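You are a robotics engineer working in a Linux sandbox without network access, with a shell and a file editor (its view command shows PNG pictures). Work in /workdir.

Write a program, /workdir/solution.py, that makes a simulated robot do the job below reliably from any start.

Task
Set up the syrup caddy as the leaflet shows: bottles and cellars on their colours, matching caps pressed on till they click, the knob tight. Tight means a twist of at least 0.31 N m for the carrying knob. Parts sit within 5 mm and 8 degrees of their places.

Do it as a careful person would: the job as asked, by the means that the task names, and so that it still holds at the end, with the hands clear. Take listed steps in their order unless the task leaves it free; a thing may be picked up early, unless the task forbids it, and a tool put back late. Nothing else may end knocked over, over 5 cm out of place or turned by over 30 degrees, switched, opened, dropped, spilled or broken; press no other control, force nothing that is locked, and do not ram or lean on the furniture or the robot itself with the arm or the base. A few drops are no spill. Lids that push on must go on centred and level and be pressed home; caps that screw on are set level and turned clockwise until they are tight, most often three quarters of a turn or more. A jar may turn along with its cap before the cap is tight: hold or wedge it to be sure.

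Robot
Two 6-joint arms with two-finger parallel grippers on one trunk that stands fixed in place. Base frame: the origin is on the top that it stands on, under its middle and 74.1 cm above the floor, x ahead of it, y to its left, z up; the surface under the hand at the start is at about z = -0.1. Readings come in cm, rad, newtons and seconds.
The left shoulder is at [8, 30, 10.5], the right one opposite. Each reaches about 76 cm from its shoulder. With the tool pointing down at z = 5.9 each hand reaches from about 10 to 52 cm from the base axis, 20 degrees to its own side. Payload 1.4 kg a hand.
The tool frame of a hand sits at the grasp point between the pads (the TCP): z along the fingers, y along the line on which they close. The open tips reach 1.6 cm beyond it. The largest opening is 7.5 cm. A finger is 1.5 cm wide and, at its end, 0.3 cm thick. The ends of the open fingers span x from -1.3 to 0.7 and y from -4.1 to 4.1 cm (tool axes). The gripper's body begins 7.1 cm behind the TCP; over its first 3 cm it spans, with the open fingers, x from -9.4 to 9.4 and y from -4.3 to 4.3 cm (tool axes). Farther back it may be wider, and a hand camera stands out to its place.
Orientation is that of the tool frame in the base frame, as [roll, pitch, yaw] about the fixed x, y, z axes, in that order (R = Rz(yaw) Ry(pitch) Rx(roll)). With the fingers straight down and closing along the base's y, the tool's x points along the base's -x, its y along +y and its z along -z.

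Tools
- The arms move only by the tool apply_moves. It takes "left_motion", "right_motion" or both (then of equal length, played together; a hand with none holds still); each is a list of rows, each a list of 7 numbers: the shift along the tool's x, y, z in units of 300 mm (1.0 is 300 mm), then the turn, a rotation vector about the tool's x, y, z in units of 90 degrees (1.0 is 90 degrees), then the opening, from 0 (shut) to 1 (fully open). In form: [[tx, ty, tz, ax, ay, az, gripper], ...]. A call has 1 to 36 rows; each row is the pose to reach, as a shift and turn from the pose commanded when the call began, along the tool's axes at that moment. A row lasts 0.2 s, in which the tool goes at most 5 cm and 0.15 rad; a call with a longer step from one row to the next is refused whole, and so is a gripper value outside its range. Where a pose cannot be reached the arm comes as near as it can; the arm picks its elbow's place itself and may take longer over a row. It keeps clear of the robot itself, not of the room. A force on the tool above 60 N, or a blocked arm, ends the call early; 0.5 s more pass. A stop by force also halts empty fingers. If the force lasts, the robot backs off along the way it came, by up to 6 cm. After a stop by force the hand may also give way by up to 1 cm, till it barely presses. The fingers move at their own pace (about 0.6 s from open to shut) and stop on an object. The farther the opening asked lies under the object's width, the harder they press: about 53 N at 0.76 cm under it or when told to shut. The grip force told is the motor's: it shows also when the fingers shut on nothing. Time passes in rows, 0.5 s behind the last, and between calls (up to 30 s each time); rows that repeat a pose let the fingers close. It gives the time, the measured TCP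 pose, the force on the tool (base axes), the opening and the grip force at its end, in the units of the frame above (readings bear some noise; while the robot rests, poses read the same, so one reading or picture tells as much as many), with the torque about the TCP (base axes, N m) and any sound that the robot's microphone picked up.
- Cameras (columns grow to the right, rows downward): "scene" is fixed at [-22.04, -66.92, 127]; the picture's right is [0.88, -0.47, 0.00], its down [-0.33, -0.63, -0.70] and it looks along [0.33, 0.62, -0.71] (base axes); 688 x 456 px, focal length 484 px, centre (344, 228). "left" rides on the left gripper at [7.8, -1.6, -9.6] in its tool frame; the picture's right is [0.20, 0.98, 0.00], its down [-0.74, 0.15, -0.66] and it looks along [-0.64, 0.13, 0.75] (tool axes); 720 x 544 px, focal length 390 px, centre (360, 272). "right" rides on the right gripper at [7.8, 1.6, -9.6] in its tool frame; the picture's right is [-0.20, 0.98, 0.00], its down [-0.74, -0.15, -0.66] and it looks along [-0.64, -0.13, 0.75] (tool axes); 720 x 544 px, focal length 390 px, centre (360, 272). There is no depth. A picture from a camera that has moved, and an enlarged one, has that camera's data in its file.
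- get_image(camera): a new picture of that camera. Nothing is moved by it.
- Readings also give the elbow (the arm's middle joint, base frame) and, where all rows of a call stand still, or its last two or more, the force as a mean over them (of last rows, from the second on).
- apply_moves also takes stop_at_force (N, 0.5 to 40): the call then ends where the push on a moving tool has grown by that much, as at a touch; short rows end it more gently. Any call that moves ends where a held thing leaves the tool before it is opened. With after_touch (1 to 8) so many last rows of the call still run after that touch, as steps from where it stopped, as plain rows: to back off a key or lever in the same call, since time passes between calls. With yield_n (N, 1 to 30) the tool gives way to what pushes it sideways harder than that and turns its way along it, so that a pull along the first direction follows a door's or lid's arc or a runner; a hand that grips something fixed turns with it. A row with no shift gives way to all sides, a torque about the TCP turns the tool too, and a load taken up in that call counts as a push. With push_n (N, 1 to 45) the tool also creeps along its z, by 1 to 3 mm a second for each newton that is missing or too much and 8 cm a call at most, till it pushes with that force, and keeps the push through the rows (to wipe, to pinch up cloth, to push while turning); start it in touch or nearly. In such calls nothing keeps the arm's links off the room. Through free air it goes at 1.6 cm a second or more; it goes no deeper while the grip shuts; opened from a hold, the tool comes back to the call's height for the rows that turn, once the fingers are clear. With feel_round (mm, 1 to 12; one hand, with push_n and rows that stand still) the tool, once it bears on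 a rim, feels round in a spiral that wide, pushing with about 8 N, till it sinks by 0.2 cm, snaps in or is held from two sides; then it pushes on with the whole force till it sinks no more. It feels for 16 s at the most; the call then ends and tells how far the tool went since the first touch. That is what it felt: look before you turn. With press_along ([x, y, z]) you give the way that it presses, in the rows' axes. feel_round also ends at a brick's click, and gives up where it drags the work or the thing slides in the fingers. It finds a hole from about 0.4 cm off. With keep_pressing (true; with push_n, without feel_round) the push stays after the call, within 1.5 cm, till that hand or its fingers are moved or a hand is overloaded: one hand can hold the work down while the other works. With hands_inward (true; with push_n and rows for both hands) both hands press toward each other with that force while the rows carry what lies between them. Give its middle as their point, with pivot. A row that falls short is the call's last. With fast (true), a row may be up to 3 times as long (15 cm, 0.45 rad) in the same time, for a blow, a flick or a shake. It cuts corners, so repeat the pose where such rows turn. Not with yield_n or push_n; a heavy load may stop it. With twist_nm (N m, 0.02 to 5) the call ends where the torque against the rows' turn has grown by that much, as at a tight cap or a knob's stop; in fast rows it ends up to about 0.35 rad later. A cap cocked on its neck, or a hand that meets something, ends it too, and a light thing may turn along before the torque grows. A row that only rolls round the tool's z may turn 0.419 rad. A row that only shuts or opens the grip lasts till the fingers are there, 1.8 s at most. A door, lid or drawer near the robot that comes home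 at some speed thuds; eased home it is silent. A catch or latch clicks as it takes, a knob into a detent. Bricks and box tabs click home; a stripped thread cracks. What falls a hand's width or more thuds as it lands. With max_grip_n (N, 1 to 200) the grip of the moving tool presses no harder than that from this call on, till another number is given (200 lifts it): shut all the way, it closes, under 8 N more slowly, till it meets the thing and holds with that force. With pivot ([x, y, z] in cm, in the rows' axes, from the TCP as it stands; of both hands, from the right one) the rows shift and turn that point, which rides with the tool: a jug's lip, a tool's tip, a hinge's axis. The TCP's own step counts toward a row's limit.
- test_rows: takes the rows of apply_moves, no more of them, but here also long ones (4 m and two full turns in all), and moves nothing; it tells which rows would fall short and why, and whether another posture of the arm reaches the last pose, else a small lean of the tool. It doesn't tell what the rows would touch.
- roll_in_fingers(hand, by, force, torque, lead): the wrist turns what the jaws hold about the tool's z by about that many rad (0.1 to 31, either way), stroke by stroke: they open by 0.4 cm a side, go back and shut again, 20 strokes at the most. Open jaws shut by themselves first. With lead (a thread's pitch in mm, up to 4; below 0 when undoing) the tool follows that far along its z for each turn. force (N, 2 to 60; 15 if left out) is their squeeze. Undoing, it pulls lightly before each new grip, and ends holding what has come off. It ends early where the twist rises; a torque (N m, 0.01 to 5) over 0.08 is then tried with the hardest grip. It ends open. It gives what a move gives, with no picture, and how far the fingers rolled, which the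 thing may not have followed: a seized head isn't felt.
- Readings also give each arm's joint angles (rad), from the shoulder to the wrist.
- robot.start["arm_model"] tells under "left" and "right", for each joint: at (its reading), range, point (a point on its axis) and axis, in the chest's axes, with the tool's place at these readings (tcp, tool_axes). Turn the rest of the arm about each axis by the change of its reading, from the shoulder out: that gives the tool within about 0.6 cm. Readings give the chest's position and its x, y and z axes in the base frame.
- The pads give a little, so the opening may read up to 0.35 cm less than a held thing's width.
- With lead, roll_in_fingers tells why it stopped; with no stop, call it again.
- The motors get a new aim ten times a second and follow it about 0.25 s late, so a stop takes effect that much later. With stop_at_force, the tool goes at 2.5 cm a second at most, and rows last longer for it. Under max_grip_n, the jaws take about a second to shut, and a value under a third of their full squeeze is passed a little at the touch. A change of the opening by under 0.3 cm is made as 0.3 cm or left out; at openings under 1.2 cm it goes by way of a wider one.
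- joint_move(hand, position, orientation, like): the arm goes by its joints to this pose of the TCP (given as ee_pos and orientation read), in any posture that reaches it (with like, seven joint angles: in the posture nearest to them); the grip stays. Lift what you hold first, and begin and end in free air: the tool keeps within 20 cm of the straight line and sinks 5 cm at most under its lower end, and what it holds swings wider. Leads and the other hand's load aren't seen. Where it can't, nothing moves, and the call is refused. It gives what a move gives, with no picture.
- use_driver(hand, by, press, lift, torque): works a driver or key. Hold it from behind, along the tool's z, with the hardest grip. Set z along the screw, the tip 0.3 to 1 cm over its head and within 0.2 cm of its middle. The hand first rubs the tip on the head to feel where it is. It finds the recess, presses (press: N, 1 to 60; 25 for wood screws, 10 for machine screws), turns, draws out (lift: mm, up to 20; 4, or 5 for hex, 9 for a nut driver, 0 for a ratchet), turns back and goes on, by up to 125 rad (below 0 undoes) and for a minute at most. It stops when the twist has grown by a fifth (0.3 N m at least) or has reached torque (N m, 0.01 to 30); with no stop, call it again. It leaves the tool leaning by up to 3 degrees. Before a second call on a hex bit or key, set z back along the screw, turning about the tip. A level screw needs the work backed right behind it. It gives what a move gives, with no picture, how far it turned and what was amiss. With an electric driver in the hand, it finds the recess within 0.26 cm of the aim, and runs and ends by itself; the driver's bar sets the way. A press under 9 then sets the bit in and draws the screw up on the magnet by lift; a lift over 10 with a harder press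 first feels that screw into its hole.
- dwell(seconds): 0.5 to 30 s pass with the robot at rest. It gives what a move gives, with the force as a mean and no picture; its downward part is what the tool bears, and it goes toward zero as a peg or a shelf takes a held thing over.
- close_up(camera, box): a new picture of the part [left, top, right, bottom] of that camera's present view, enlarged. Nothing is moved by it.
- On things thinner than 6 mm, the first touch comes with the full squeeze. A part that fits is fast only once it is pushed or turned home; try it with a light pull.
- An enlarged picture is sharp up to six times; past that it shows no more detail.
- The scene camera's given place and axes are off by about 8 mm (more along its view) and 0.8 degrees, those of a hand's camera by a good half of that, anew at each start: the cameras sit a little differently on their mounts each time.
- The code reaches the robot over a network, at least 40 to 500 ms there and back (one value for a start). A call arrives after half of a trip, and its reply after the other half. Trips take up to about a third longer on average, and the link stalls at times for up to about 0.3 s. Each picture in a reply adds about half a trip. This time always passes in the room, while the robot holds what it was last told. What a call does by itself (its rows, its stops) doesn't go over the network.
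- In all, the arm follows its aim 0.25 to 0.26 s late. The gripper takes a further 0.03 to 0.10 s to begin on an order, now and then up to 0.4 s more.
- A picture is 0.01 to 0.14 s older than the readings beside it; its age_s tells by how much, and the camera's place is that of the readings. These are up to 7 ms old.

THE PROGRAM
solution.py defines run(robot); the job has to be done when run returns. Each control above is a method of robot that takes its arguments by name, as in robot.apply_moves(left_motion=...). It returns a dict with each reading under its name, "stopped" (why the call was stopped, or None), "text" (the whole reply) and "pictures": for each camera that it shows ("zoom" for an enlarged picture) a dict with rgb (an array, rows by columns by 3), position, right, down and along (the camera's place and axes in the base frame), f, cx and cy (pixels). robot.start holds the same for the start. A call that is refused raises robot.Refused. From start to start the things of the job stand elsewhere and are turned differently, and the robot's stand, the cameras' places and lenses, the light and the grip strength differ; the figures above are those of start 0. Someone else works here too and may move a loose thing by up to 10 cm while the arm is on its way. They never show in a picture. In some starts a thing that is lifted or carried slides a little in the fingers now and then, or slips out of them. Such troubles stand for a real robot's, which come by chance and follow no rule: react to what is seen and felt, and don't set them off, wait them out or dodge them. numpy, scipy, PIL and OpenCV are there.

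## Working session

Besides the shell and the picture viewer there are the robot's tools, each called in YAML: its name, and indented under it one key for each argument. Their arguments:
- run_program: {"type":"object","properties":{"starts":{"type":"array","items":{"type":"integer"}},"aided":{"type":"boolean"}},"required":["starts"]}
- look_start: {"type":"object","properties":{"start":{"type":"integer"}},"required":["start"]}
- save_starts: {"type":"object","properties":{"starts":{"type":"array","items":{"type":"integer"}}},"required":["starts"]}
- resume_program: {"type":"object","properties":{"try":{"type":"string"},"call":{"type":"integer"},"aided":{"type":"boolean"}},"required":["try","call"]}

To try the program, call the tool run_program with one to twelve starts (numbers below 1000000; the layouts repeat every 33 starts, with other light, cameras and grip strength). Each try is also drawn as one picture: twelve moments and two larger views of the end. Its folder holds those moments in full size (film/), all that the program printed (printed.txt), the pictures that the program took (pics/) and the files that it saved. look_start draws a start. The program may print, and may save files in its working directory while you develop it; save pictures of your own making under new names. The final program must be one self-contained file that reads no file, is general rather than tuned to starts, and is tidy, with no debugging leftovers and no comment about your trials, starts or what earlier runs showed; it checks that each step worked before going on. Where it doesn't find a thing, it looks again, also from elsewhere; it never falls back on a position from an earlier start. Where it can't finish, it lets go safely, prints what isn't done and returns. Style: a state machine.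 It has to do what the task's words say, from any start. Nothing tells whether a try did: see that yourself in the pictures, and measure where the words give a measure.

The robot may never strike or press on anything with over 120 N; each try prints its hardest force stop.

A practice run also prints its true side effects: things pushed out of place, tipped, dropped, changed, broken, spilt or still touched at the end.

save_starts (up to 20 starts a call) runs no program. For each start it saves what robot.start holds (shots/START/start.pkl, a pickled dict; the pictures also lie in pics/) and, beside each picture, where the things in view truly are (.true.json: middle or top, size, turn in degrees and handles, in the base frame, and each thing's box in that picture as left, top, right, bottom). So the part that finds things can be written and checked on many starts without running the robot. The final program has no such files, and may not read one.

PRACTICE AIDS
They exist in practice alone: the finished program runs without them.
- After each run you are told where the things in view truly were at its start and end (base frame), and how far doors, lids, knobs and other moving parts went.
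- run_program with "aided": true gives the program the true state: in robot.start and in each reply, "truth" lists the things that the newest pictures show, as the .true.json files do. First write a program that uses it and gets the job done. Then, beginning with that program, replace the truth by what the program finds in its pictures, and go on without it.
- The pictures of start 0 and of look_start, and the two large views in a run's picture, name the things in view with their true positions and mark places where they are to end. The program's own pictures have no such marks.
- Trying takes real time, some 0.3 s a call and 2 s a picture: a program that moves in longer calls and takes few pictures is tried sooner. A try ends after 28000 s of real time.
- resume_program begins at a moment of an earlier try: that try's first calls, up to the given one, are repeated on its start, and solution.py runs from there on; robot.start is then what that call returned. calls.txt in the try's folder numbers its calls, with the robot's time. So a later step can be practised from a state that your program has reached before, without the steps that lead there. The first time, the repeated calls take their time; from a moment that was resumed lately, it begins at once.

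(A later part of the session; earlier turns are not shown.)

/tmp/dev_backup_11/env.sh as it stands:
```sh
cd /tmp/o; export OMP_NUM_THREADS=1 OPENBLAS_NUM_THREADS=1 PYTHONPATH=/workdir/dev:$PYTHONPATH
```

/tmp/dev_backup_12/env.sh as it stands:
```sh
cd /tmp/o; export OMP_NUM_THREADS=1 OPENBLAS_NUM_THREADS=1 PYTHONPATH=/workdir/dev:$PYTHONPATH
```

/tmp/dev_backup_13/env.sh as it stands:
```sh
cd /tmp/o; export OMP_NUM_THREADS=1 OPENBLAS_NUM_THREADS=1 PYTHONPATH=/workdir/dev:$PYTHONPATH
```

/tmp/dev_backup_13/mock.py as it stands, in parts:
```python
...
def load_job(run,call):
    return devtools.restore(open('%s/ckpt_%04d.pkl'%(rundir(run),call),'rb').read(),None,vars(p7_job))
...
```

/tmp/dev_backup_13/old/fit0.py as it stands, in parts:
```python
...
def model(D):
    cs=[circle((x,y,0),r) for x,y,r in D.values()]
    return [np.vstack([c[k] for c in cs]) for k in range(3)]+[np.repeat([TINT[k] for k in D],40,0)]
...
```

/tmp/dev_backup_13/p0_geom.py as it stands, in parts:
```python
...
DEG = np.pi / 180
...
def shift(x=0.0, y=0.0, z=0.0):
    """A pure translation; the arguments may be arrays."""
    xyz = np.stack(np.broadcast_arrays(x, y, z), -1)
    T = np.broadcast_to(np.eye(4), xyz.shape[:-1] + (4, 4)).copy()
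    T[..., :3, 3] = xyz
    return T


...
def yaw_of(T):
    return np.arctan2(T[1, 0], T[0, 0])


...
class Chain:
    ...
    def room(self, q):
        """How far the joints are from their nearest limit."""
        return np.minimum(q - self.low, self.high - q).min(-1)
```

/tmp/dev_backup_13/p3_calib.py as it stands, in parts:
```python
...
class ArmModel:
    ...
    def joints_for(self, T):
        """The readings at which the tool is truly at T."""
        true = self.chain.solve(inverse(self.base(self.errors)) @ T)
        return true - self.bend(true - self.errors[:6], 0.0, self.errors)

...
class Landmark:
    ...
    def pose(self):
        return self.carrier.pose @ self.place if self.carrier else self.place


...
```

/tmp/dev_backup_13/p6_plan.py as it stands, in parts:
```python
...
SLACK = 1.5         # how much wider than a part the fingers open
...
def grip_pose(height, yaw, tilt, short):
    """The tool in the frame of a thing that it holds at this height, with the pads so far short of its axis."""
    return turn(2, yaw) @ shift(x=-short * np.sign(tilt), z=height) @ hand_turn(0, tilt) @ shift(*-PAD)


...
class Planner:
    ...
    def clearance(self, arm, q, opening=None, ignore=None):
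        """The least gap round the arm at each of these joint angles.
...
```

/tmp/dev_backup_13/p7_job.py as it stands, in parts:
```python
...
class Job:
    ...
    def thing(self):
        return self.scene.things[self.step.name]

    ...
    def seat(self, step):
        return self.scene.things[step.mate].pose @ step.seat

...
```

```bash
cd /workdir/dev; sed -n 1,75p p3_calib.py | tail -42; cat p4_scene.py | sed -n 1,215p
```

```text
        sag[..., 1:5] = errors[..., 18:22]
        return errors[..., :6] + sag * self.load(q) + errors[..., 22:28] * np.tanh(lag / 0.002)

    def base(self, errors):
        """Carries the bent arm's frames into the table's; the tool's place reads about true where it starts."""
        read, bent = (self.chain.forward(self.home + off)[..., :3, 3] for off in (0, self.bend(self.home, 0.0, errors)))
        return shift(*read) @ from_vector(errors[..., 12:18]) @ shift(*-bent.T)

    def frames(self, q, lag=0.0):
        base = self.base(self.errors)
        return [base @ frame for frame in self.chain.frames(q + self.bend(q, lag, self.errors))]

    def tool(self, q, lag=0.0):
        return self.frames(q, lag)[-1]

    def eye(self):
        """The camera in the tool frame."""
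        return self.mount @ from_vector(self.errors[6:12])

    def joints_for(self, T):
        """The readings at which the tool is truly at T."""
        true = self.chain.solve(inverse(self.base(self.errors)) @ T)
        return true - self.bend(true - self.errors[:6], 0.0, self.errors)

    def room(self, q):
        """How far both the readings and the true joints are from their limits."""
        true = self.chain.solve(shift(z=-self.errors[14]) @ self.tool(q))
        return np.minimum(self.chain.room(q), self.chain.room(true))

    def cameras(self, q, lag):
        """The camera's poses at these readings, and how they move with each of the errors."""
        errors = self.errors + np.vstack([np.zeros(28), 1e-5 * np.eye(28)])
        q, lag = q[:, None], lag[:, None]
        poses = (self.base(errors) @ self.chain.forward(q + self.bend(q, lag, errors))
                 @ self.mount @ from_vector(errors[:, 6:12]))
        return poses[:, 0], small_vector(inverse(poses[:, :1]) @ poses[:, 1:]).swapaxes(1, 2) / 1e-5


class Landmark:
    """The place of a thing for as long as it rests, on the table or on another landmark that carries it along."""

    def __init__(self, pose, covariance, carrier=None):
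from p3_calib import *  # DEV


# --------------------------------------------------------------- the scene

class Thing:
    """One part of the caddy. Its landmark is None while it is held or not found."""

    def __init__(self, name, shape, rest=TRAY_FLOOR, unevenness=(0.03, 0.15)):
        self.name, self.shape, self.rest, self.unevenness = name, shape, rest, unevenness
        self.rim = TRAY_RIMS[not name.endswith(("cap", "bottle", "cellar"))]
        self.wobble = 2.5 if name == "sign" else 0.5    # by how many degrees it may lean on its seat
        self.parts = [self]                         # the things that it is made of
        self.mark, self.held = None, False
        self.last_seen = None                       # where it was when it got lost
        self.placed, self.fastened = False, False   # on the caddy; screwed tight or clicked home there

    @property
    def pose(self):
        return self.mark.pose

    def rests_at(self, pose, shifted, turned, unevenness=None):
        """From now on it is expected at the pose, give or take so many cm and degrees on the level."""
        height, lean = unevenness or self.unevenness
        self.mark = Landmark(pose, level_spread(pose, (shifted, shifted, height), (lean, lean, turned)))
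        self.held = False

    def toppled(self):
        return lean_of(self.pose) > 45 * DEG

    def lying(self, lean=90):
        """Its pose when it has toppled so far, with its middle over the origin."""
        T = turn(0, lean * DEG) @ shift(*-self.shape.middle)
        return shift(z=-apply(T, self.shape.corners)[:, 2].min()) @ T

    def lose(self, pose):
        self.mark, self.held, self.placed, self.last_seen = None, False, False, pose


def make_things():
    """The caddy's base, its plate and the other parts, the easiest to tell apart first."""
    return ([Thing("caddy", caddy_shape(), BASE_HEIGHT, (0.02, 0.05)),
             Thing("guide plate", plate_shape(), TRAY_RIBS, (0.25, 2.0))]
            + [Thing(colour + " cap", cap_shape(colour)) for colour in PAINT]
            + [Thing(colour + " bottle", bottle_shape(colour)) for colour in PAINT]
            + [Thing("knob", knob_shape()), Thing("sign", sign_shape(), unevenness=(0.05, 2.0)),
               Thing("short spacer", spacer_shape(SHORT_SPACER)), Thing("long spacer", spacer_shape(LONG_SPACER)),
               Thing("black cellar", cellar_shape()), Thing("white cellar", cellar_shape())])


class Chart:
    """What several shots show on level planes over the table."""

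    STEP, CORNER, SIZE = 0.17, np.array([8.0, -66.0]), (330, 750)

    def __init__(self, shots):
        self.shots, self.maps = [(shot, shot.view.free(shot.own_hand())) for shot in shots], {}
        self.xy = np.moveaxis(np.indices(self.SIZE), 0, -1) * self.STEP + self.CORNER

    def blur(self, image, cm):
        return cv2.GaussianBlur(image, (0, 0), cm / self.STEP)

    def ring_response(self, image, r):
        """How well the image's edges run round each point at this radius."""
        dy, dx = np.gradient(self.blur(image, 0.7 * self.STEP), axis=(0, 1))
        power = (dx * dx + dy * dy).sum(-1) + (1.5 + 0.007 * image.sum(-1)) ** 2
        offset = np.arange(-int(r / self.STEP) - 2, int(r / self.STEP) + 3)
        place = offset[None] + 1j * offset[:, None]
        ring = np.exp(-(np.abs(place) - r / self.STEP) ** 2 / 0.8)
        ring = ring / ring.sum() * np.exp(2j * np.angle(place))
        return (cv2.filter2D((dx * dx - dy * dy).sum(-1) / power, -1, ring.real)
                + cv2.filter2D(2 * (dx * dy).sum(-1) / power, -1, ring.imag))

    def response(self, image, paint, r):
        if paint in PAINT:
            return has_paint(image, *PAINT[paint]).astype(np.float32)
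        if paint:
            grey = image.mean(-1)
            return np.clip(3 * (grey - self.blur(grey, 0.6)) / (grey + 30), 0, 1)
        return self.ring_response(image, r)

    def clue_map(self, clue):
        if clue not in self.maps:
            paint, r, z = clue
            total, weights = np.zeros((2,) + self.SIZE, np.float32)
            for shot, free in self.shots:
                camera = shot.camera()
                xy = self.xy + r * unit(camera[:2, 3] - self.xy) if paint and r else self.xy
                unturn = inverse(camera)
                points = xy @ unturn[:3, :2].T + unturn[:3, 2] * z + unturn[:3, 3]
                uv = shot.view.project(points).astype(np.float32)
                pixel = (points * points).sum(-1) / (shot.view.f * max(camera[2, 3] - z, 1.0))
                weight = cv2.remap(free, uv, None, cv2.INTER_LINEAR) * np.minimum(0.15 / pixel, 1) ** 2
                if weight.max() < 0.1:
                    continue
                part = ndimage.find_objects((weight > 0.03).astype(int))[0]
                image = shot.view.sample(uv[part])
                if min(image.shape[:2]) > 8:
                    total[part] += weight[part] * cv2.dilate(self.response(image, paint, r), np.ones((3, 3)))
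                    weights[part] += weight[part]
            mean = total / (weights + 0.15)
            if paint:
                mean = self.blur(mean ** 2, 0.2) - self.blur(mean ** 2, 2.0) if r else self.blur(mean ** 2, 0.7)
            self.maps[clue] = mean
        return self.maps[clue]

    def candidates(self, clues, symmetry, z, taken=(), count=8):
        """The most likely poses of a thing with these clues that stands at this height, outside the taken circles."""
        best, heading = np.full(self.SIZE, -1.0, np.float32), np.zeros(self.SIZE)
        for yaw in np.arange(0, max(symmetry, 0.01), 3 * DEG):
            score = 0
            for (paint, r, height), at in clues:
                row, column = apply(turn(2, yaw), at)[:2] / self.STEP
                score += cv2.warpAffine(self.clue_map((paint, r, round(z + height, 2))),
                                        np.array([[1, 0, -column], [0, 1, -row]]), self.SIZE[::-1])
            heading[score > best], best = yaw, np.maximum(best, score)
        poses = []
        for centre, radius in taken:
            best[np.linalg.norm(self.xy - centre, axis=-1) < radius] = -1
        for _ in range(count):
            k = np.unravel_index(best.argmax(), self.SIZE)
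            if best[k] > 0.12 * len(clues):
                poses.append(shift(*self.xy[k], z) @ turn(2, heading[k]))
            best[np.linalg.norm(self.xy - self.xy[k], axis=-1) < 1.5] = -1
        return poses


class Scene:
    """The things on the table, kept up to date from the shots."""

    # The share of a shape's edges that has to show: to end a search, anywhere, and where it is expected.
    SURE, GOOD, FAIR = 0.72, 0.55, 0.4

    def __init__(self, start):
        self.calibration = Calibration(start)
        self.things = {thing.name: thing for thing in make_things()}
        self.caddy = self.things["caddy"]
        self.caddy.placed, self.caddy.rim = True, None
        self.adrift = False     # the caddy, with all on it, is not where it was

    def resting(self):
        return [thing for thing in self.things.values() if thing.mark]

    def missing(self):
        return [thing for thing in self.things.values() if not thing.mark and not thing.held]

    def assembly(self):
        return [thing for thing in self.resting() if thing.placed]

    def whole(self):
        """The caddy and all on it, as one thing."""
        shape = Group([(thing.shape, inverse(self.caddy.pose) @ thing.pose) for thing in self.assembly()])
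        whole = Thing("caddy", shape, BASE_HEIGHT, self.caddy.unevenness)
        whole.parts = self.assembly()
        return whole

    def blockers(self, shot, skip=(), extra=()):
        unturn = inverse(shot.camera())
        return [shot.own_hand(), *extra] + [(thing.shape, unturn @ thing.pose, 0.12)
                                            for thing in self.resting() if thing not in skip]

    def unhidden(self, eye, points):
        """Which points are not behind any thing; points within a thing count as its own."""
        clear = np.ones(len(points), bool)
        for thing in self.resting():
            local = apply(inverse(thing.pose), np.vstack([points, eye]))
            clear &= ~thing.shape.hides(local[-1], local[:-1], 0.0) | (thing.shape.distance(local[:-1]) < 0.05)
        return clear

    def clashes(self, thing, pose):
        """Whether a part at this pose would be well inside another one; the plate with its holes does not count."""
        core = apply(pose, 0.7 * thing.shape.skin(1.1) + 0.3 * thing.shape.middle)
        return any((other.shape.distance(apply(inverse(other.pose), core)) < 0).mean() > 0.1
                   for other in self.resting() if other.name != "guide plate")

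    def match(self, shot, thing, pose, covariance, reach, extra=()):
        """Fit a thing near a pose (in the table's frame); None if too little of it can show there."""
        view, shape = shot.view, thing.shape
        level, pose = inverse(pose) @ shift(*pose[:3, 3]), inverse(shot.camera()) @ pose
        distance = np.linalg.norm(apply(pose, shape.middle))
        if distance > 55 or not view.inside(view.project(apply(pose, shape.corners))).any():
            return None
        blockers = self.blockers(shot, thing.parts, extra)
        if len(view.outline(shape, pose, blockers)) < 30:
            return None
        step = max(2.0 * distance / view.f, reach / 8)
        yaw = min(3 * np.sqrt(covariance[5, 5]), 0.2) if shape.symmetry else 0
        offsets = level @ grid(step, reach, reach, yaw=yaw, lever=shape.high[:2].max()) @ inverse(level)
        fit = view.locate(shape, pose, blockers, covariance, offsets, step)
        return fit if fit.seen >= 25 else None

    def follow(self, shot, extra=()):
        """Find the caddy and all on it as one body, so that its hidden parts keep up when it has slid; then each."""
        old, whole = self.caddy.pose, self.whole()
        stayed = self.match(shot, whole, old, spread(0.03, 0.1), 0.0, extra)
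        slid = self.match(shot, whole, old, spread((0.6, 0.6, 0.05), (0.15, 0.15, 3)), 1.2, extra)
        trace("follow", *[f and (f.seen, round(float(f.quality), 2), to_vector(inverse(old) @ shot.camera() @ f.pose) / np.r_[1, 1, 1, DEG, DEG, DEG]) for f in (stayed, slid)])  # DEV
        if stayed and slid and slid.seen > 100 and slid.quality > max(0.5, stayed.quality):
            motion = upright(shot.camera() @ slid.pose, 0) @ inverse(upright(old, 0))
            if np.linalg.norm(apply(motion @ old - old, whole.shape.corners), axis=1).max() > 0.3:
                trace("SLID")  # DEV
                self.unsettle(motion=motion)
        return self.observe(shot, self.assembly(), extra)

    def observe(self, shot, things=None, extra=()):
        """Find known things in a shot and learn from them; gives the fits of those that should show."""
        fits, accepted = {}, {}
        known = [thing for thing in self.resting() if not (self.adrift and thing.placed)]
        for thing in known if things is None else things:
            doubt = self.calibration.doubt(shot, thing.mark)
            reach = np.clip(2.5 * np.sqrt(doubt[0, 0] + doubt[1, 1]) + 0.2, 0.35, 1.5)
            fit = self.match(shot, thing, thing.pose, doubt + spread((0.15, 0.15, 0.02), 0.15), reach, extra)
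            if fit is None:
                continue
            fits[thing] = fit
```

```bash
. /workdir/dev/env.sh; sed -n 762,787p /workdir/runs/063_start25/trace.txt | cut -c1-260; sed -n 704,760p /workdir/runs/063_start58/trace.txt | cut -c1-260; cat > a1.py <<'E'
from mock import *
job,label=load_job('63:25',660)
P=job.planner; step=job.step; thing=job.thing; seat=job.seat(step)
print(seat[:3,3],yaw_of(seat)/DEG,thing.pose[:3,3]); print(P.walls)
for arm in job.arms:
    c=arm.chain; print(arm.hand,c.foot,c.shoulder,c.upper,c.fore,c.wrist,c.tool,c.bend,c.low,c.high, arm.model.errors[:6]/DEG)
    for height,width,side in step.grips[:2]:
      for tilt in range(12,57,4):
        out=[]
        for base,hs in ((thing.pose,np.linspace(0,7.5-height+2,4)),(seat,np.linspace(0,2.35,3))):
            g=grip_pose(height,np.array([0,180])*DEG+side*DEG,tilt*DEG,0.)
            q=arm.model.joints_for(shift(z=hs)@(base@g)[:,None]); r=arm.model.room(q).min(-1); k=r.argmax()
            out+=['| room %.2f gap %.1f'%(r[k],P.clearance(arm,q[k],width+SLACK,thing).min()),q[k][-1]]
        print(height,tilt,*out)
E
python a1.py
```

```text
[660|1266|117] grasp right rank 1 score -1.90 tilt 36 take -0.25 set -0.68 slide 0.0 False
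[663|1276|117] shot 118 right
[663|1276|117] hover (65, 0.9538461538461539) [-0.11  0.   -0.02 -0.   -0.   -0.  ]
[663|1276|117] review [('green cap', 80, 0.51)] 240 0.66
[665|1278|117] shot 119 right
[665|1278|118] hover (77, 0.8181818181818182) [-0.08 -0.02 -0.03  0.   -0.   -0.  ]
[665|1278|118] review [('green cap', 51, 0.55)] 183 0.67
[666|1280|118]    settle [-0.2  -0.04  0.25] [-0.06  0.58  0.36 -0.81 -0.27 -0.44]
[667|1281|118]    settle [ 0.07 -0.03 -0.03] [-0.15  0.69  0.33 -0.46 -0.45 -0.85]
[668|1283|118] gripped 0.32 0.40 32.80 [ 0.03  0.13 -0.04]
[669|1285|118] ===== line_up sign
[671|1289|118] shot 120 right
[671|1289|118] in hand (46, 0.8, array([-0.04, -0.03,  0.  ,  0.57,  0.03, -0.39])) (43, 0.77, array([ 0.  , -0.04,  0.02,  0.26,  0.57, -0.2 ])) [ 45.6   3.8   2.8 -82.    0. ]
[671|1289|119] follow (349, 0.11, array([-0.02,  0.01,  0.03,  0.03, -0.08, -0.02])) (369, 0.66, array([0.03, 1.06, 0.06, 0.06, 0.49, 0.49]))
[671|1289|119] SLID
[671|1289|119] review [] 272 0.76
[671|1289|119] TROUBLE line_up the sign cannot reach its seat as it is held [ 45.6   3.8   2.8 -82.    0. ]
[671|1289|119] ===== recover sign
[672|1292|119] ===== survey sign
[672|1292|119] memory 340.95
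[672|1292|119]   at short spacer [ 40.31   2.84   1.22 -82.2 ] [  39.1    2.8    0.3 -116.     0. ]
[672|1292|119]   at long spacer [ 40.28   2.85   6.99 -82.19] [ 39.1   2.8   6.1 -59.    0. ]
[672|1292|119] ===== set_down sign
[672|1292|119] landing 0 2.75 2.75 [ 24.99 -25.62   0.44]
[676|1301|120] ===== next_step sign
[676|1301|120] ===== pick sign
[633|1227|105] grasp right rank 0 score -1.27 tilt 32 take -0.23 set -0.64 slide 0.0 False
[636|1238|105] shot 106 right
[636|1238|105] hover (71, 0.9577464788732394) [-0.07 -0.01 -0.02  0.   -0.    0.  ]
[636|1238|105] review [] 165 0.67
[638|1240|105] shot 107 right
[638|1240|106] hover (81, 0.8888888888888888) [-0.05 -0.02 -0.01  0.   -0.    0.  ]
[638|1240|106] review [] 78 0.74
[639|1242|106]    settle [-0.03 -0.    0.01] [-0.5   0.63 -0.22  0.39 -0.51 -0.93]
[640|1244|106] gripped 0.31 0.40 31.60 [-0.02  0.05 -0.01]
[641|1246|106] ===== line_up sign
[643|1250|106] shot 108 right
[643|1250|106] in hand (39, 0.72, array([ 0.  ,  0.03, -0.01,  0.53,  0.28,  0.3 ])) (38, 0.71, array([-0.04,  0.02,  0.03,  0.47,  0.6 ,  0.25])) [ 45.6   3.2   2.8 -85.    0. ]
[643|1250|107] follow (446, 0.09, array([ 0.01, -0.01,  0.03,  0.1 ,  0.02, -0.06])) (443, 0.61, array([ 0.13,  1.12, -0.01,  0.07,  0.32,  0.26]))
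[643|1250|107] SLID
[643|1250|107] review [] 318 0.78
[643|1250|107] TROUBLE line_up the sign cannot reach its seat as it is held [ 45.6   3.2   2.8 -85.    0. ]
[643|1250|107] ===== recover sign
[644|1253|107] ===== survey sign
[644|1253|107] memory 324.08
[644|1253|107] ===== set_down sign
[644|1253|107] landing 0 2.77 2.77 [ 24.99 -25.5    0.45]
[648|1262|108] ===== next_step sign
[648|1262|108] ===== pick sign
[648|1262|108] grasp right rank 1 score -2.39 tilt 36 take -0.49 set -0.94 slide 0.0 False
[650|1263|108] shot 109 right
[650|1263|108] renewed guide plate [-0.3  -0.73 -0.14] 0.69
[650|1263|108] renewed red bottle [-0.37 -0.71 -0.06] 0.67
[650|1263|108] renewed green bottle [-0.31 -0.46 -0.07] 0.60
[650|1263|108] hover (63, 0.5555555555555556) [ 0.01  0.    0.   -0.    0.   -0.  ]
[650|1263|108] review [('green cap', 80, 0.44), ('green bottle', 52, 0.6), ('sign', 63, 0.56)] 222 0.57
[652|1266|109] shot 110 right
[652|1266|109] renewed guide plate [-0.32 -0.76 -0.02] 0.67
[652|1266|109] hover (78, 0.5256410256410257) [-0.02 -0.   -0.   -0.   -0.    0.  ]
[652|1266|109] review [('yellow cap', 49, 0.55), ('green bottle', 41, 0.27), ('sign', 78, 0.53)] 174 0.54
[653|1268|109]    settle [-0.15  0.16  0.13] [-0.48  0.85 -0.18 -0.06 -0.06 -0.55]
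[654|1269|109]    settle [ 0.03  0.01 -0.03] [-0.46  0.41 -0.   -0.12 -0.07 -0.5 ]
[655|1272|109] gripped 0.36 0.40 31.80 [-0.38  0.04 -0.12]
[656|1274|109] ===== line_up sign
[656|1274|109] TROUBLE line_up the sign cannot reach its seat as it is held [ 25.8 -25.9   7.5 -96.   13. ]
[656|1274|109] ===== recover sign
[657|1275|109] ===== survey sign
[657|1275|109] memory 324.08
[660|1283|110] shot 111 left
[662|1288|110] shot 112 left
[665|1299|111] shot 113 left
[665|1299|123] find caddy [(0.63, [39.2, 2.5]), (0.23, [39.8, 2.3]), (0.23, [38.2, 2.6]), (0.18, [39.6, 3.4]), (0.16, [39.4, 1.7]), (0.18, [37.0, 1.6]), (0.13, [41.3, 3.1]), (0.11, [42.6, -6.6])]
[665|1299|123] assembly [39.23  2.5 ] -84.67 [ 39.1    2.53  -0.9  -85.     0.  ]
[665|1299|125] ===== set_down sign
[667|1317|125] landing 0 2.74 2.74 [ 25.58 -26.5    0.4 ]
[671|1326|125] ===== next_step sign
[671|1326|125] ===== pick sign
[671|1326|125] grasp right rank 0 score -3.14 tilt 32 take -1.17 set -1.58 slide 0.0 False
[673|1327|125] shot 114 right
[673|1327|126] hover (69, 0.17391304347826086) [-0.03 -0.03 -0.01  0.   -0.    0.  ]
[673|1327|126] review [('guide plate', 58, 0.53), ('sign', 69, 0.17)] 201 0.64
[673|1327|126] TROUBLE pick things are not where they were [ 17.5 -21.9  -0.9   8.   90. ]
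[673|1327|126] ===== recover sign
[46.92  3.8   1.18] -82.53709250901072 [ 25.1  -25.67   0.41]
[[-0.94 -0.03  0.34 48.87]
 [-0.94  0.02  0.34 49.5 ]
 [-0.94  0.02  0.34 49.61]
 [-0.82 -0.47  0.34 57.77]
 [ 0.   -1.    0.   51.81]
 [ 0.    1.    0.   48.09]]
left [ 6.   30.01  0.  ] [ 2.   0.  10.5] 26.403276311851904 25.225267094720724 7.393747999999999 [ 4.39  0.   16.63] -0.23985600471596702 [-2.4  -1.54  0.44 -1.54 -1.54 -2.06] [2.4  2.06 3.05 1.54 1.54 2.06] [ 0.27 -0.11 -0.3  -1.76  1.54 -0.78]
6.2 12 | room -0.97 gap 1.1 [-1.24  1.17 -0.53  1.55  0.05  0.36] | room -0.23 gap 1.1 [-0.58  1.1   0.21  1.69  0.14  0.87]
6.2 16 | room -0.83 gap -1.0 [-1.23  1.16 -0.39  1.5   0.08  0.36] | room 0.04 gap 1.1 [-0.56  0.94  0.55  1.5   0.19  0.88]
6.2 20 | room -0.69 gap -1.6 [-1.23  1.16 -0.26  1.44  0.1   0.36] | room 0.17 gap 1.1 [-0.54  0.84  0.74  1.36  0.25  0.89]
6.2 24 | room -0.56 gap -1.7 [-1.22  1.15 -0.12  1.38  0.13  0.36] | room 0.28 gap 1.1 [-0.52  0.77  0.89  1.25  0.31  0.9 ]
6.2 28 | room -0.42 gap -2.5 [-1.21  1.15  0.02  1.32  0.16  0.36] | room 0.38 gap 1.0 [-0.5   0.71  1.    1.16  0.37  0.9 ]
6.2 32 | room -0.29 gap -2.5 [-1.2   1.14  0.15  1.25  0.19  0.35] | room 0.47 gap 0.7 [-0.48  0.66  1.11  1.07  0.43  0.9 ]
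6.2 36 | room 0.08 gap -1.7 [-1.19  1.01  0.52  1.04  0.21  0.34] | room 0.56 gap 0.4 [-0.46  0.61  1.2   0.98  0.49  0.9 ]
6.2 40 | room 0.38 gap -0.3 [-1.18  0.86  0.82  0.82  0.24  0.33] | room 0.65 gap 0.0 [-0.43  0.57  1.29  0.89  0.56  0.9 ]
6.2 44 | room 0.57 gap 1.0 [-1.18  0.78  1.01  0.65  0.27  0.32] | room 0.73 gap -0.3 [-0.41  0.54  1.37  0.8   0.62  0.89]
6.2 48 | room 0.72 gap 2.3 [-1.17  0.71  1.16  0.49  0.29  0.31] | room 0.83 gap -0.6 [-0.39  0.51  1.44  0.71  0.68  0.88]
6.2 52 | room 0.85 gap 3.3 [-1.16  0.66  1.29  0.34  0.32  0.29] | room 0.77 gap -0.6 [-0.37  0.49  1.52  0.62  0.75  0.86]
6.2 56 | room 0.96 gap 2.7 [-1.15  0.62  1.4   0.2   0.35  0.27] | room 0.71 gap -0.7 [-0.35  0.47  1.59  0.51  0.81  0.84]
6.9 12 | room -0.97 gap 1.9 [-1.24  1.17 -0.53  1.55  0.05  0.36] | room -0.26 gap 1.2 [-0.58  1.09  0.18  1.7   0.14  0.87]
6.9 16 | room -0.83 gap -0.4 [-1.23  1.16 -0.39  1.5   0.08  0.36] | room -0.02 gap 1.1 [-0.56  0.98  0.45  1.56  0.19  0.88]
6.9 20 | room -0.69 gap -1.6 [-1.23  1.16 -0.25  1.44  0.1   0.36] | room 0.13 gap 1.1 [-0.54  0.86  0.69  1.4   0.25  0.89]
6.9 24 | room -0.56 gap -1.7 [-1.22  1.15 -0.12  1.38  0.13  0.36] | room 0.25 gap 1.1 [-0.52  0.78  0.84  1.29  0.31  0.9 ]
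6.9 28 | room -0.42 gap -2.1 [-1.21  1.15  0.02  1.32  0.16  0.36] | room 0.35 gap 1.1 [-0.5   0.71  0.97  1.19  0.37  0.9 ]
6.9 32 | room -0.29 gap -2.5 [-1.2   1.14  0.15  1.25  0.19  0.35] | room 0.44 gap 0.9 [-0.48  0.66  1.07  1.1   0.43  0.9 ]
6.9 36 | room 0.08 gap -1.7 [-1.19  1.01  0.52  1.04  0.21  0.34] | room 0.53 gap 0.7 [-0.46  0.61  1.17  1.01  0.49  0.9 ]
6.9 40 | room 0.38 gap -0.3 [-1.18  0.86  0.82  0.82  0.24  0.33] | room 0.62 gap 0.4 [-0.43  0.57  1.26  0.92  0.56  0.9 ]
6.9 44 | room 0.57 gap 1.0 [-1.18  0.78  1.01  0.65  0.27  0.32] | room 0.71 gap 0.1 [-0.41  0.54  1.34  0.83  0.62  0.89]
6.9 48 | room 0.72 gap 2.3 [-1.17  0.71  1.16  0.49  0.29  0.31] | room 0.80 gap -0.1 [-0.39  0.51  1.42  0.74  0.68  0.88]
6.9 52 | room 0.85 gap 3.3 [-1.16  0.66  1.29  0.34  0.32  0.29] | room 0.77 gap -0.4 [-0.37  0.48  1.5   0.64  0.75  0.86]
6.9 56 | room 0.96 gap 3.4 [-1.15  0.62  1.4   0.2   0.35  0.27] | room 0.71 gap -0.8 [-0.35  0.46  1.57  0.54  0.81  0.84]
right [  6.   -29.99   0.  ] [ 2.   0.  10.5] 26.40030681639894 25.2221549436205 7.402970999999996 [ 4.4   0.   16.62] -0.24044329123383812 [-2.4  -1.54  0.44 -1.54 -1.54 -2.06] [2.4  2.06 3.05 1.54 1.54 2.06] [ 0.2  -0.62  0.03  7.15 -0.44  3.21]
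6.2 12 | room 0.32 gap 4.0 [ 0.32 -0.41  2.21  1.15 -0.18 -1.28] | room -0.40 gap 1.1 [ 0.74  1.11  0.04  1.55 -0.16 -1.  ]
6.2 16 | room 0.32 gap 4.0 [ 0.25 -0.43  2.22  1.15 -0.25 -1.34] | room -0.33 gap 1.2 [ 0.72  1.11  0.11  1.52 -0.22 -1.02]
6.2 20 | room 0.31 gap 4.0 [ 0.18 -0.44  2.23  1.16 -0.33 -1.42] | room -0.34 gap 1.2 [ 0.7   1.1   0.18  1.49 -0.28 -1.03]
6.2 24 | room 0.30 gap 4.0 [ 0.1  -0.44  2.24  1.17 -0.4  -1.49] | room -0.32 gap 1.2 [ 0.68  1.    0.43  1.35 -0.35 -1.03]
6.2 28 | room 0.29 gap 4.0 [ 0.02 -0.44  2.25  1.18 -0.47 -1.57] | room -0.25 gap 1.2 [ 0.65  0.89  0.66  1.21 -0.41 -1.04]
6.2 32 | room 0.27 gap 4.0 [-0.05 -0.42  2.26  1.21 -0.54 -1.66] | room -0.02 gap 0.8 [ 0.63  0.81  0.8   1.1  -0.48 -1.05]
6.2 36 | room 0.25 gap 4.0 [-0.12 -0.4   2.26  1.23 -0.61 -1.75] | room 0.21 gap 0.4 [ 0.61  0.76  0.92  1.   -0.54 -1.05]
6.2 40 | room 0.21 gap 4.0 [-0.19 -0.37  2.27  1.27 -0.67 -1.85] | room 0.35 gap 0.1 [ 0.59  0.72  1.02  0.92 -0.61 -1.05]
6.2 44 | room 0.11 gap 3.5 [-0.26 -0.34  2.27  1.31 -0.73 -1.95] | room 0.46 gap -0.2 [ 0.57  0.68  1.11  0.83 -0.67 -1.04]
6.2 48 | room 0.00 gap 2.4 [-0.32 -0.29  2.28  1.35 -0.78 -2.05] | room 0.56 gap -0.4 [ 0.55  0.65  1.19  0.74 -0.74 -1.03]
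6.2 52 | room -0.10 gap 1.4 [-0.38 -0.24  2.28  1.39 -0.82 -2.16] | room 0.65 gap -0.5 [ 0.53  0.62  1.27  0.66 -0.81 -1.02]
6.2 56 | room -0.22 gap 0.4 [-0.43 -0.19  2.29  1.44 -0.85 -2.27] | room 0.64 gap -0.8 [ 0.51  0.6   1.35  0.56 -0.87 -1.  ]
6.9 12 | room 0.32 gap 4.0 [ 0.32 -0.41  2.21  1.15 -0.18 -1.28] | room -0.43 gap 1.7 [ 0.74  1.1   0.01  1.56 -0.16 -1.  ]
6.9 16 | room 0.32 gap 4.0 [ 0.25 -0.43  2.22  1.15 -0.25 -1.34] | room -0.36 gap 1.3 [ 0.72  1.1   0.08  1.53 -0.22 -1.02]
6.9 20 | room 0.31 gap 4.0 [ 0.18 -0.44  2.23  1.16 -0.33 -1.42] | room -0.33 gap 1.2 [ 0.7   1.09  0.15  1.5  -0.28 -1.03]
6.9 24 | room 0.30 gap 4.0 [ 0.1  -0.44  2.24  1.17 -0.4  -1.49] | room -0.34 gap 1.2 [ 0.68  1.09  0.23  1.47 -0.35 -1.03]
6.9 28 | room 0.29 gap 4.0 [ 0.02 -0.44  2.25  1.18 -0.47 -1.57] | room -0.27 gap 1.2 [ 0.65  0.9   0.6   1.25 -0.41 -1.04]
6.9 32 | room 0.27 gap 4.0 [-0.05 -0.42  2.26  1.21 -0.54 -1.66] | room -0.21 gap 1.1 [ 0.63  0.83  0.76  1.13 -0.48 -1.05]
6.9 36 | room 0.25 gap 4.0 [-0.12 -0.4   2.26  1.23 -0.61 -1.75] | room 0.15 gap 0.7 [ 0.61  0.77  0.88  1.04 -0.54 -1.05]
6.9 40 | room 0.21 gap 4.0 [-0.19 -0.37  2.27  1.27 -0.67 -1.85] | room 0.31 gap 0.5 [ 0.59  0.72  0.99  0.95 -0.61 -1.05]
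6.9 44 | room 0.11 gap 4.0 [-0.26 -0.34  2.27  1.31 -0.73 -1.95] | room 0.43 gap 0.3 [ 0.57  0.68  1.08  0.86 -0.67 -1.04]
6.9 48 | room 0.01 gap 3.1 [-0.32 -0.29  2.28  1.35 -0.78 -2.05] | room 0.53 gap -0.0 [ 0.55  0.65  1.17  0.77 -0.74 -1.03]
6.9 52 | room -0.10 gap 2.1 [-0.38 -0.24  2.28  1.39 -0.82 -2.16] | room 0.62 gap -0.4 [ 0.53  0.62  1.25  0.68 -0.81 -1.02]
6.9 56 | room -0.22 gap 1.1 [-0.43 -0.19  2.29  1.44 -0.85 -2.27] | room 0.64 gap -0.6 [ 0.51  0.59  1.32  0.59 -0.87 -1.  ]
```

```bash
. /workdir/dev/env.sh; cd /workdir/runs; for d in 053_* 059_* 060_* 063_*; do n=$(grep -n "===== line_up sign" $d/trace.txt | head -1 | cut -d: -f1); [ -z "$n" ] && continue; echo $d $(head -n $n $d/trace.txt | grep "grasp " | tail -1 | cut -d' ' -f3,5,9) $(tail -n +$n $d/trace.txt | grep "in hand" | head -1 | sed 's/.*)) //') $(tail -n +$n $d/trace.txt | grep follow | head -1 | sed 's/.*)) (/(/'); done; sed -n 75,206p /workdir/dev/p3_calib.py
```

```text
053_start201 right 0 8 [ 25.6 -0.5 2.7 -94. 1. ] (597, 0.61, array([ 0.05, -0. , 0.04, 0.2 , 0.09, 0.12]))
053_start202 right 0 8 [ 26.8 -19.3 3.5 3. 0. ] (575, 0.57, array([ 0.02, -0.07, -0.02, 0.1 , -0.27, 0.05]))
053_start204 right 0 12 [31.6 6.6 3.3 85. 1. ] (500, 0.7, array([ 0.07, 0.02, -0. , -0.13, 0.07, -0.06]))
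053_start205 right 0 8 [ 22.6 -18.4 2.9 17. 1. ] (517, 0.77, array([-0.02, -0.1 , 0.08, -0.06, 0.14, 0.15]))
053_start207 right 0 12 [ 36.3 4.8 2.3 -88. 1. ] (520, 0.65, array([-0.04, 0.06, 0.01, 0.38, 0.03, -0.06]))
053_start210 right 0 12 [ 36.3 1.4 3.5 -108. 0. ] (531, 0.56, array([-0.03, -0.12, 0.03, 0.28, -0.18, -0.03]))
053_start212 right 0 8 [ 34.4 -2.1 2.5 -83. 0. ] (568, 0.63, array([ 0.37, 0.09, -0.02, -0.06, -0.23, 0.21]))
053_start217 right 0 8 [ 36.3 -9.5 2.7 -179. 0. ] (572, 0.62, array([-0.07, 0.02, -0.02, 0.11, 0.11, -1.75]))
053_start236 right 0 8 [21.9 5.6 2.7 6. 0. ] (550, 0.64, array([ 0.04, -0.02, 0.02, 0.24, -0.27, -0.06]))
053_start242 right 0 20 [36.9 7.2 3.3 91. 1. ] (448, 0.67, array([-0.22, 0. , 0.03, -0.09, 0.23, -0.11]))
053_start247 right 0 24 [ 25.7 15.2 3.5 -173. 1. ] (449, 0.77, array([-0.01, -0.06, 0.02, -0.09, 0.17, -0.05]))
059_start232 left 0 32 [21.8 13.5 3.4 -4. 1. ] (400, 0.57, array([0.03, 0.03, 0.04, 0.21, 0.3 , 0.17]))
059_start233 right 0 24 [ 30.7 14.2 2.8 -169. 0. ] (463, 0.54, array([-0.15, -0.12, 0.03, -0.23, 0.1 , -0.79]))
059_start235 right 0 8 [ 27.1 -19.2 3.6 3. 1. ] (584, 0.57, array([ 0.01, -0.04, -0.01, 0.33, -0.38, -0.09]))
059_start237 right 0 12 [31.9 6.9 3.1 84. 1. ] (564, 0.68, array([-0.02, 0.01, -0.01, -0.03, -0.08, -0.14]))
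059_start238 right 0 8 [ 23.8 -18.8 3.1 13. 0. ] (505, 0.73, array([-0.01, -0.05, -0. , 0.08, -0.07, 0.27]))
059_start239 right 0 32 [ 35. 16.2 3.4 -160. 0. ] (418, 0.51, array([-0.13, -0.02, -0.03, -0.22, 0.32, -0.21]))
059_start240 right 0 12 [ 36.5 5.5 2.7 -85. 0. ] (567, 0.63, array([-0.15, -0.02, 0.08, 0.07, 0.17, 0.32]))
059_start243 right 0 12 [ 37.7 4.2 3.8 -90. 0. ] (519, 0.58, array([-0.17, -0.07, 0. , 0.04, -0.17, 0.07]))
059_start244 right 0 12 [ 39.4 -3.9 2.8 -102. 1. ] (594, 0.5, array([-0.14, -0.01, 0.05, 0.3 , 0.31, -0.24]))
059_start246 right 1 36 [ 43.8 6.8 3.2 -80. 0. ] (413, 0.61, array([-0.18, 0.1 , 0.09, 0.19, 0.06, -0.04]))
059_start248 right 0 12 [ 36. 1.8 2.8 -105. 0. ] (554, 0.65, array([-0.02, -0.12, 0.01, 0.21, -0.02, 0.07]))
059_start249 right 0 12 [ 27.3 -26.8 3.4 59. 1. ] (539, 0.56, array([-0.06, -0.11, 0.04, -0.13, -0.03, 0.63]))
060_start264 right 0 8 [21.1 7.9 3.4 25. 0. ] (540, 0.8, array([ 0.09, 0.02, -0.05, -0.05, -0.07, 0.07]))
060_start267 right 0 8 [ 25.3 -0.5 2.7 -94. 0. ] (511, 0.59, array([-0.11, -0.05, 0.05, -0.18, 0.27, -0.11]))
060_start269 right 0 8 [17. -2.1 3. 6. 1. ] (491, 0.65, array([-0.05, 0.08, 0.04, 0.09, 0.19, -0.02]))
060_start273 right 0 12 [ 36.3 5.2 2.7 -85. 0. ] (483, 0.62, array([-0.08, 0.05, -0.05, 0.12, -0.14, 0.2 ]))
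060_start274 right 0 8 [ 27.1 -3.9 2.7 -171. 0. ] (554, 0.58, array([-0.03, -0.08, -0.01, 0.27, 0.15, 0.16]))
060_start275 right 0 20 [36.5 7. 3.5 89. 0. ] (493, 0.65, array([-0.28, -0.04, 0.05, 0.31, 0.11, 0.42]))
060_start276 right 0 12 [ 37.3 4.4 3.4 -90. 0. ] (526, 0.62, array([-0.13, -0.13, -0.06, 0.17, -0.16, 0.28]))
060_start278 right 0 8 [ 34.7 -2. 2.7 -84. 0. ] (627, 0.62, array([-0.05, 0. , -0.05, -0.08, -0.05, -0.08]))
060_start280 right 0 24 [ 25.6 14.8 3.5 -174. 0. ] (458, 0.73, array([ 0.12, -0.04, 0.01, -0.2 , 0.02, 0.14]))
060_start282 right 0 8 [ 27. -27. 3.5 57. 0. ] (594, 0.66, array([-0.04, -0.04, 0.03, -0.06, 0.05, 0.27]))
060_start283 right 0 8 [ 36.5 -9.3 2.5 179. 0. ] (512, 0.68, array([-0.05, -0.01, 0.01, 0.22, 0.04, -0.64]))
063_start25 right 1 36 [ 45.6 3.8 2.8 -82. 0. ] (369, 0.66, array([0.03, 1.06, 0.06, 0.06, 0.49, 0.49]))
063_start58 right 0 32 [ 45.6 3.2 2.8 -85. 0. ] (443, 0.61, array([ 0.13, 1.12, -0.01, 0.07, 0.32, 0.26]))
    def __init__(self, pose, covariance, carrier=None):
        self.covariance, self.carrier = covariance, carrier
        self.place = self.expected = inverse(carrier.pose) @ pose if carrier else pose

    @property
    def pose(self):
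        return self.carrier.pose @ self.place if self.carrier else self.place


class Shot:
    """A hand camera's picture, with the arm's readings and the landmarks found in it."""

    def __init__(self, picture, model, aim, opening):
        self.view, self.model, self.opening = View(picture), model, round(opening, 1)
        self.q = model.chain.solve(camera_pose(picture) @ inverse(model.mount))
        self.lag = aim - self.q
        self.sightings = {}
        self.slip = np.eye(4)   # how the camera stood off the calibration in this one picture

    def camera(self):
        return self.model.tool(self.q, self.lag) @ self.model.eye()

    def own_hand(self):
        return hand_shape(self.opening), inverse(self.model.eye()), 0.2

    def correction(self):
        """Takes true poses near this view to those that the calibration will report there."""
        return self.camera() @ inverse(self.camera() @ self.slip)


class Calibration:
    """Adjusts both arms' errors and the landmarks to all that the hand cameras have seen."""

    VIEW_NOISE = spread(0.04, 0.08)
    SHAPE_NOISE = spread(0.015, 0.1)

    def __init__(self, start):
        self.models = {hand: ArmModel(start, hand) for hand in HANDS}
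        self.shots = []
        self.adjust(robust=False)

    def soften(self, fit):
        """A fit's evidence, less the part that flaws of the shape could account for."""
        slope = fit.rows[:, :6]
        return np.linalg.solve(np.linalg.cholesky(np.eye(6) + slope @ self.SHAPE_NOISE @ slope.T), fit.rows)

    def add(self, shot, fits):
        """fits maps landmarks to their fits in the shot."""
        if fits and not shot.sightings:
            self.shots.append(shot)
        shot.sightings.update({mark: [inverse(fit.pose), self.soften(fit), 1.0] for mark, fit in fits.items()})
        for k in range(3 if fits else 0):
            self.adjust(robust=k > 1)

    def doubt(self, shot, mark):
        """The covariance of a landmark's pose as this shot should show it."""
        cameras, motions = shot.model.cameras(shot.q[None], shot.lag[None])
        by_camera = -adjoint(inverse(mark.pose) @ cameras[0])
        slope = np.zeros((6, len(self.covariance)))
        slope[:, self.columns[shot.model]] = by_camera @ motions[0]
        rest, carry = by_camera @ self.VIEW_NOISE @ by_camera.T, np.eye(6)
        while mark and mark not in self.columns:
            rest = rest + carry @ mark.covariance @ carry.T
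            mark, carry = mark.carrier, carry @ adjoint(inverse(mark.place))
        if mark:
            slope[:, self.columns[mark]] = carry
        return slope @ self.covariance @ slope.T + rest

    def surprise(self, fit, pose, covariance):
        """How unlikely (chi squared) a fit is for a thing that was expected at the pose."""
        rows = self.soften(fit)
        off = rows[:, :6] @ to_vector(inverse(fit.pose) @ pose) + rows[:, 6]
        return off @ np.linalg.solve(np.eye(6) + rows[:, :6] @ covariance @ rows[:, :6].T, off)

    def on_carrier(self, mark):
        """The columns that bear on a landmark's place on what carries it, and how they do."""
        if not mark.carrier:
            return self.columns[mark], np.eye(6)
        return np.r_[self.columns[mark], self.columns[mark.carrier]], np.c_[np.eye(6), -adjoint(inverse(mark.place))]

    def adjust(self, robust):
        sighted = [mark for shot in self.shots for mark in shot.sightings]
        marks = list(dict.fromkeys(sighted + [mark.carrier for mark in sighted if mark.carrier]))
        self.columns = {model: np.arange(28) + 28 * k for k, model in enumerate(self.models.values())}
        self.columns.update({mark: np.arange(6) + 56 + 6 * k for k, mark in enumerate(marks)})
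        size = 56 + 6 * len(marks)
        normal, gradient, slips = np.zeros((size, size)), np.zeros(size), []
        for mark in marks:
            cols, slope = self.on_carrier(mark)
            sureness = slope.T @ np.linalg.inv(mark.covariance)
            normal[np.ix_(cols, cols)] += sureness @ slope
            gradient[cols] += sureness @ to_vector(inverse(mark.expected) @ mark.place)
        for model in self.models.values():
            own, shots = self.columns[model], [shot for shot in self.shots if shot.model is model]
            normal[own, own] = model.DOUBT ** -2
            gradient[own] = (model.errors - model.USUAL) / model.DOUBT ** 2
            if not shots:
                continue
            cameras, motions = model.cameras(np.array([s.q for s in shots]), np.array([s.lag for s in shots]))
            for shot, camera, motion in zip(shots, cameras, motions):
                by_camera, by_marks, miss = self.linearise(camera, shot.sightings, robust)
                system = np.c_[by_camera @ motion, by_marks, miss]
                weighted = np.linalg.solve(np.eye(len(miss)) + by_camera @ self.VIEW_NOISE @ by_camera.T, system)
                cols = np.concatenate([own] + [self.columns[mark] for mark in shot.sightings])
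                normal[np.ix_(cols, cols)] += system[:, :-1].T @ weighted[:, :-1]
                gradient[cols] += system[:, :-1].T @ weighted[:, -1]
                slips.append((shot, cols, -self.VIEW_NOISE @ by_camera.T @ weighted))
        self.covariance = np.linalg.inv(normal)
        change = -self.covariance @ gradient
        for model in self.models.values():
            model.errors = model.errors + change[self.columns[model]]
        for mark in marks:
            cols, slope = self.on_carrier(mark)
            mark.place = mark.place @ from_vector(slope @ change[cols])
        for shot, cols, slip in slips:
            shot.slip = from_vector(slip @ np.r_[change[cols], 1])

    def linearise(self, camera, sightings, robust):
        count = 6 * len(sightings)
        by_camera, by_marks, miss = np.zeros((count, 6)), np.zeros((count, count)), np.zeros(count)
        unturn = inverse(camera)
        for k, (mark, sighting) in enumerate(sightings.items()):
            unfit, rows, _ = sighting
            pose = unturn @ mark.pose
            off = rows[:, :6] @ small_vector(unfit @ pose) + rows[:, 6]
            slope = -rows[:, :6] @ adjoint(inverse(pose))
            if robust:
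                misfit = off @ np.linalg.solve(np.eye(6) + slope @ self.VIEW_NOISE @ slope.T, off)
                sighting[2] = (1 + misfit / 15) ** -0.5
            part = slice(6 * k, 6 * k + 6)
            by_camera[part], by_marks[part, part], miss[part] = (sighting[2] * x for x in (slope, rows[:, :6], off))
        return by_camera, by_marks, miss
```

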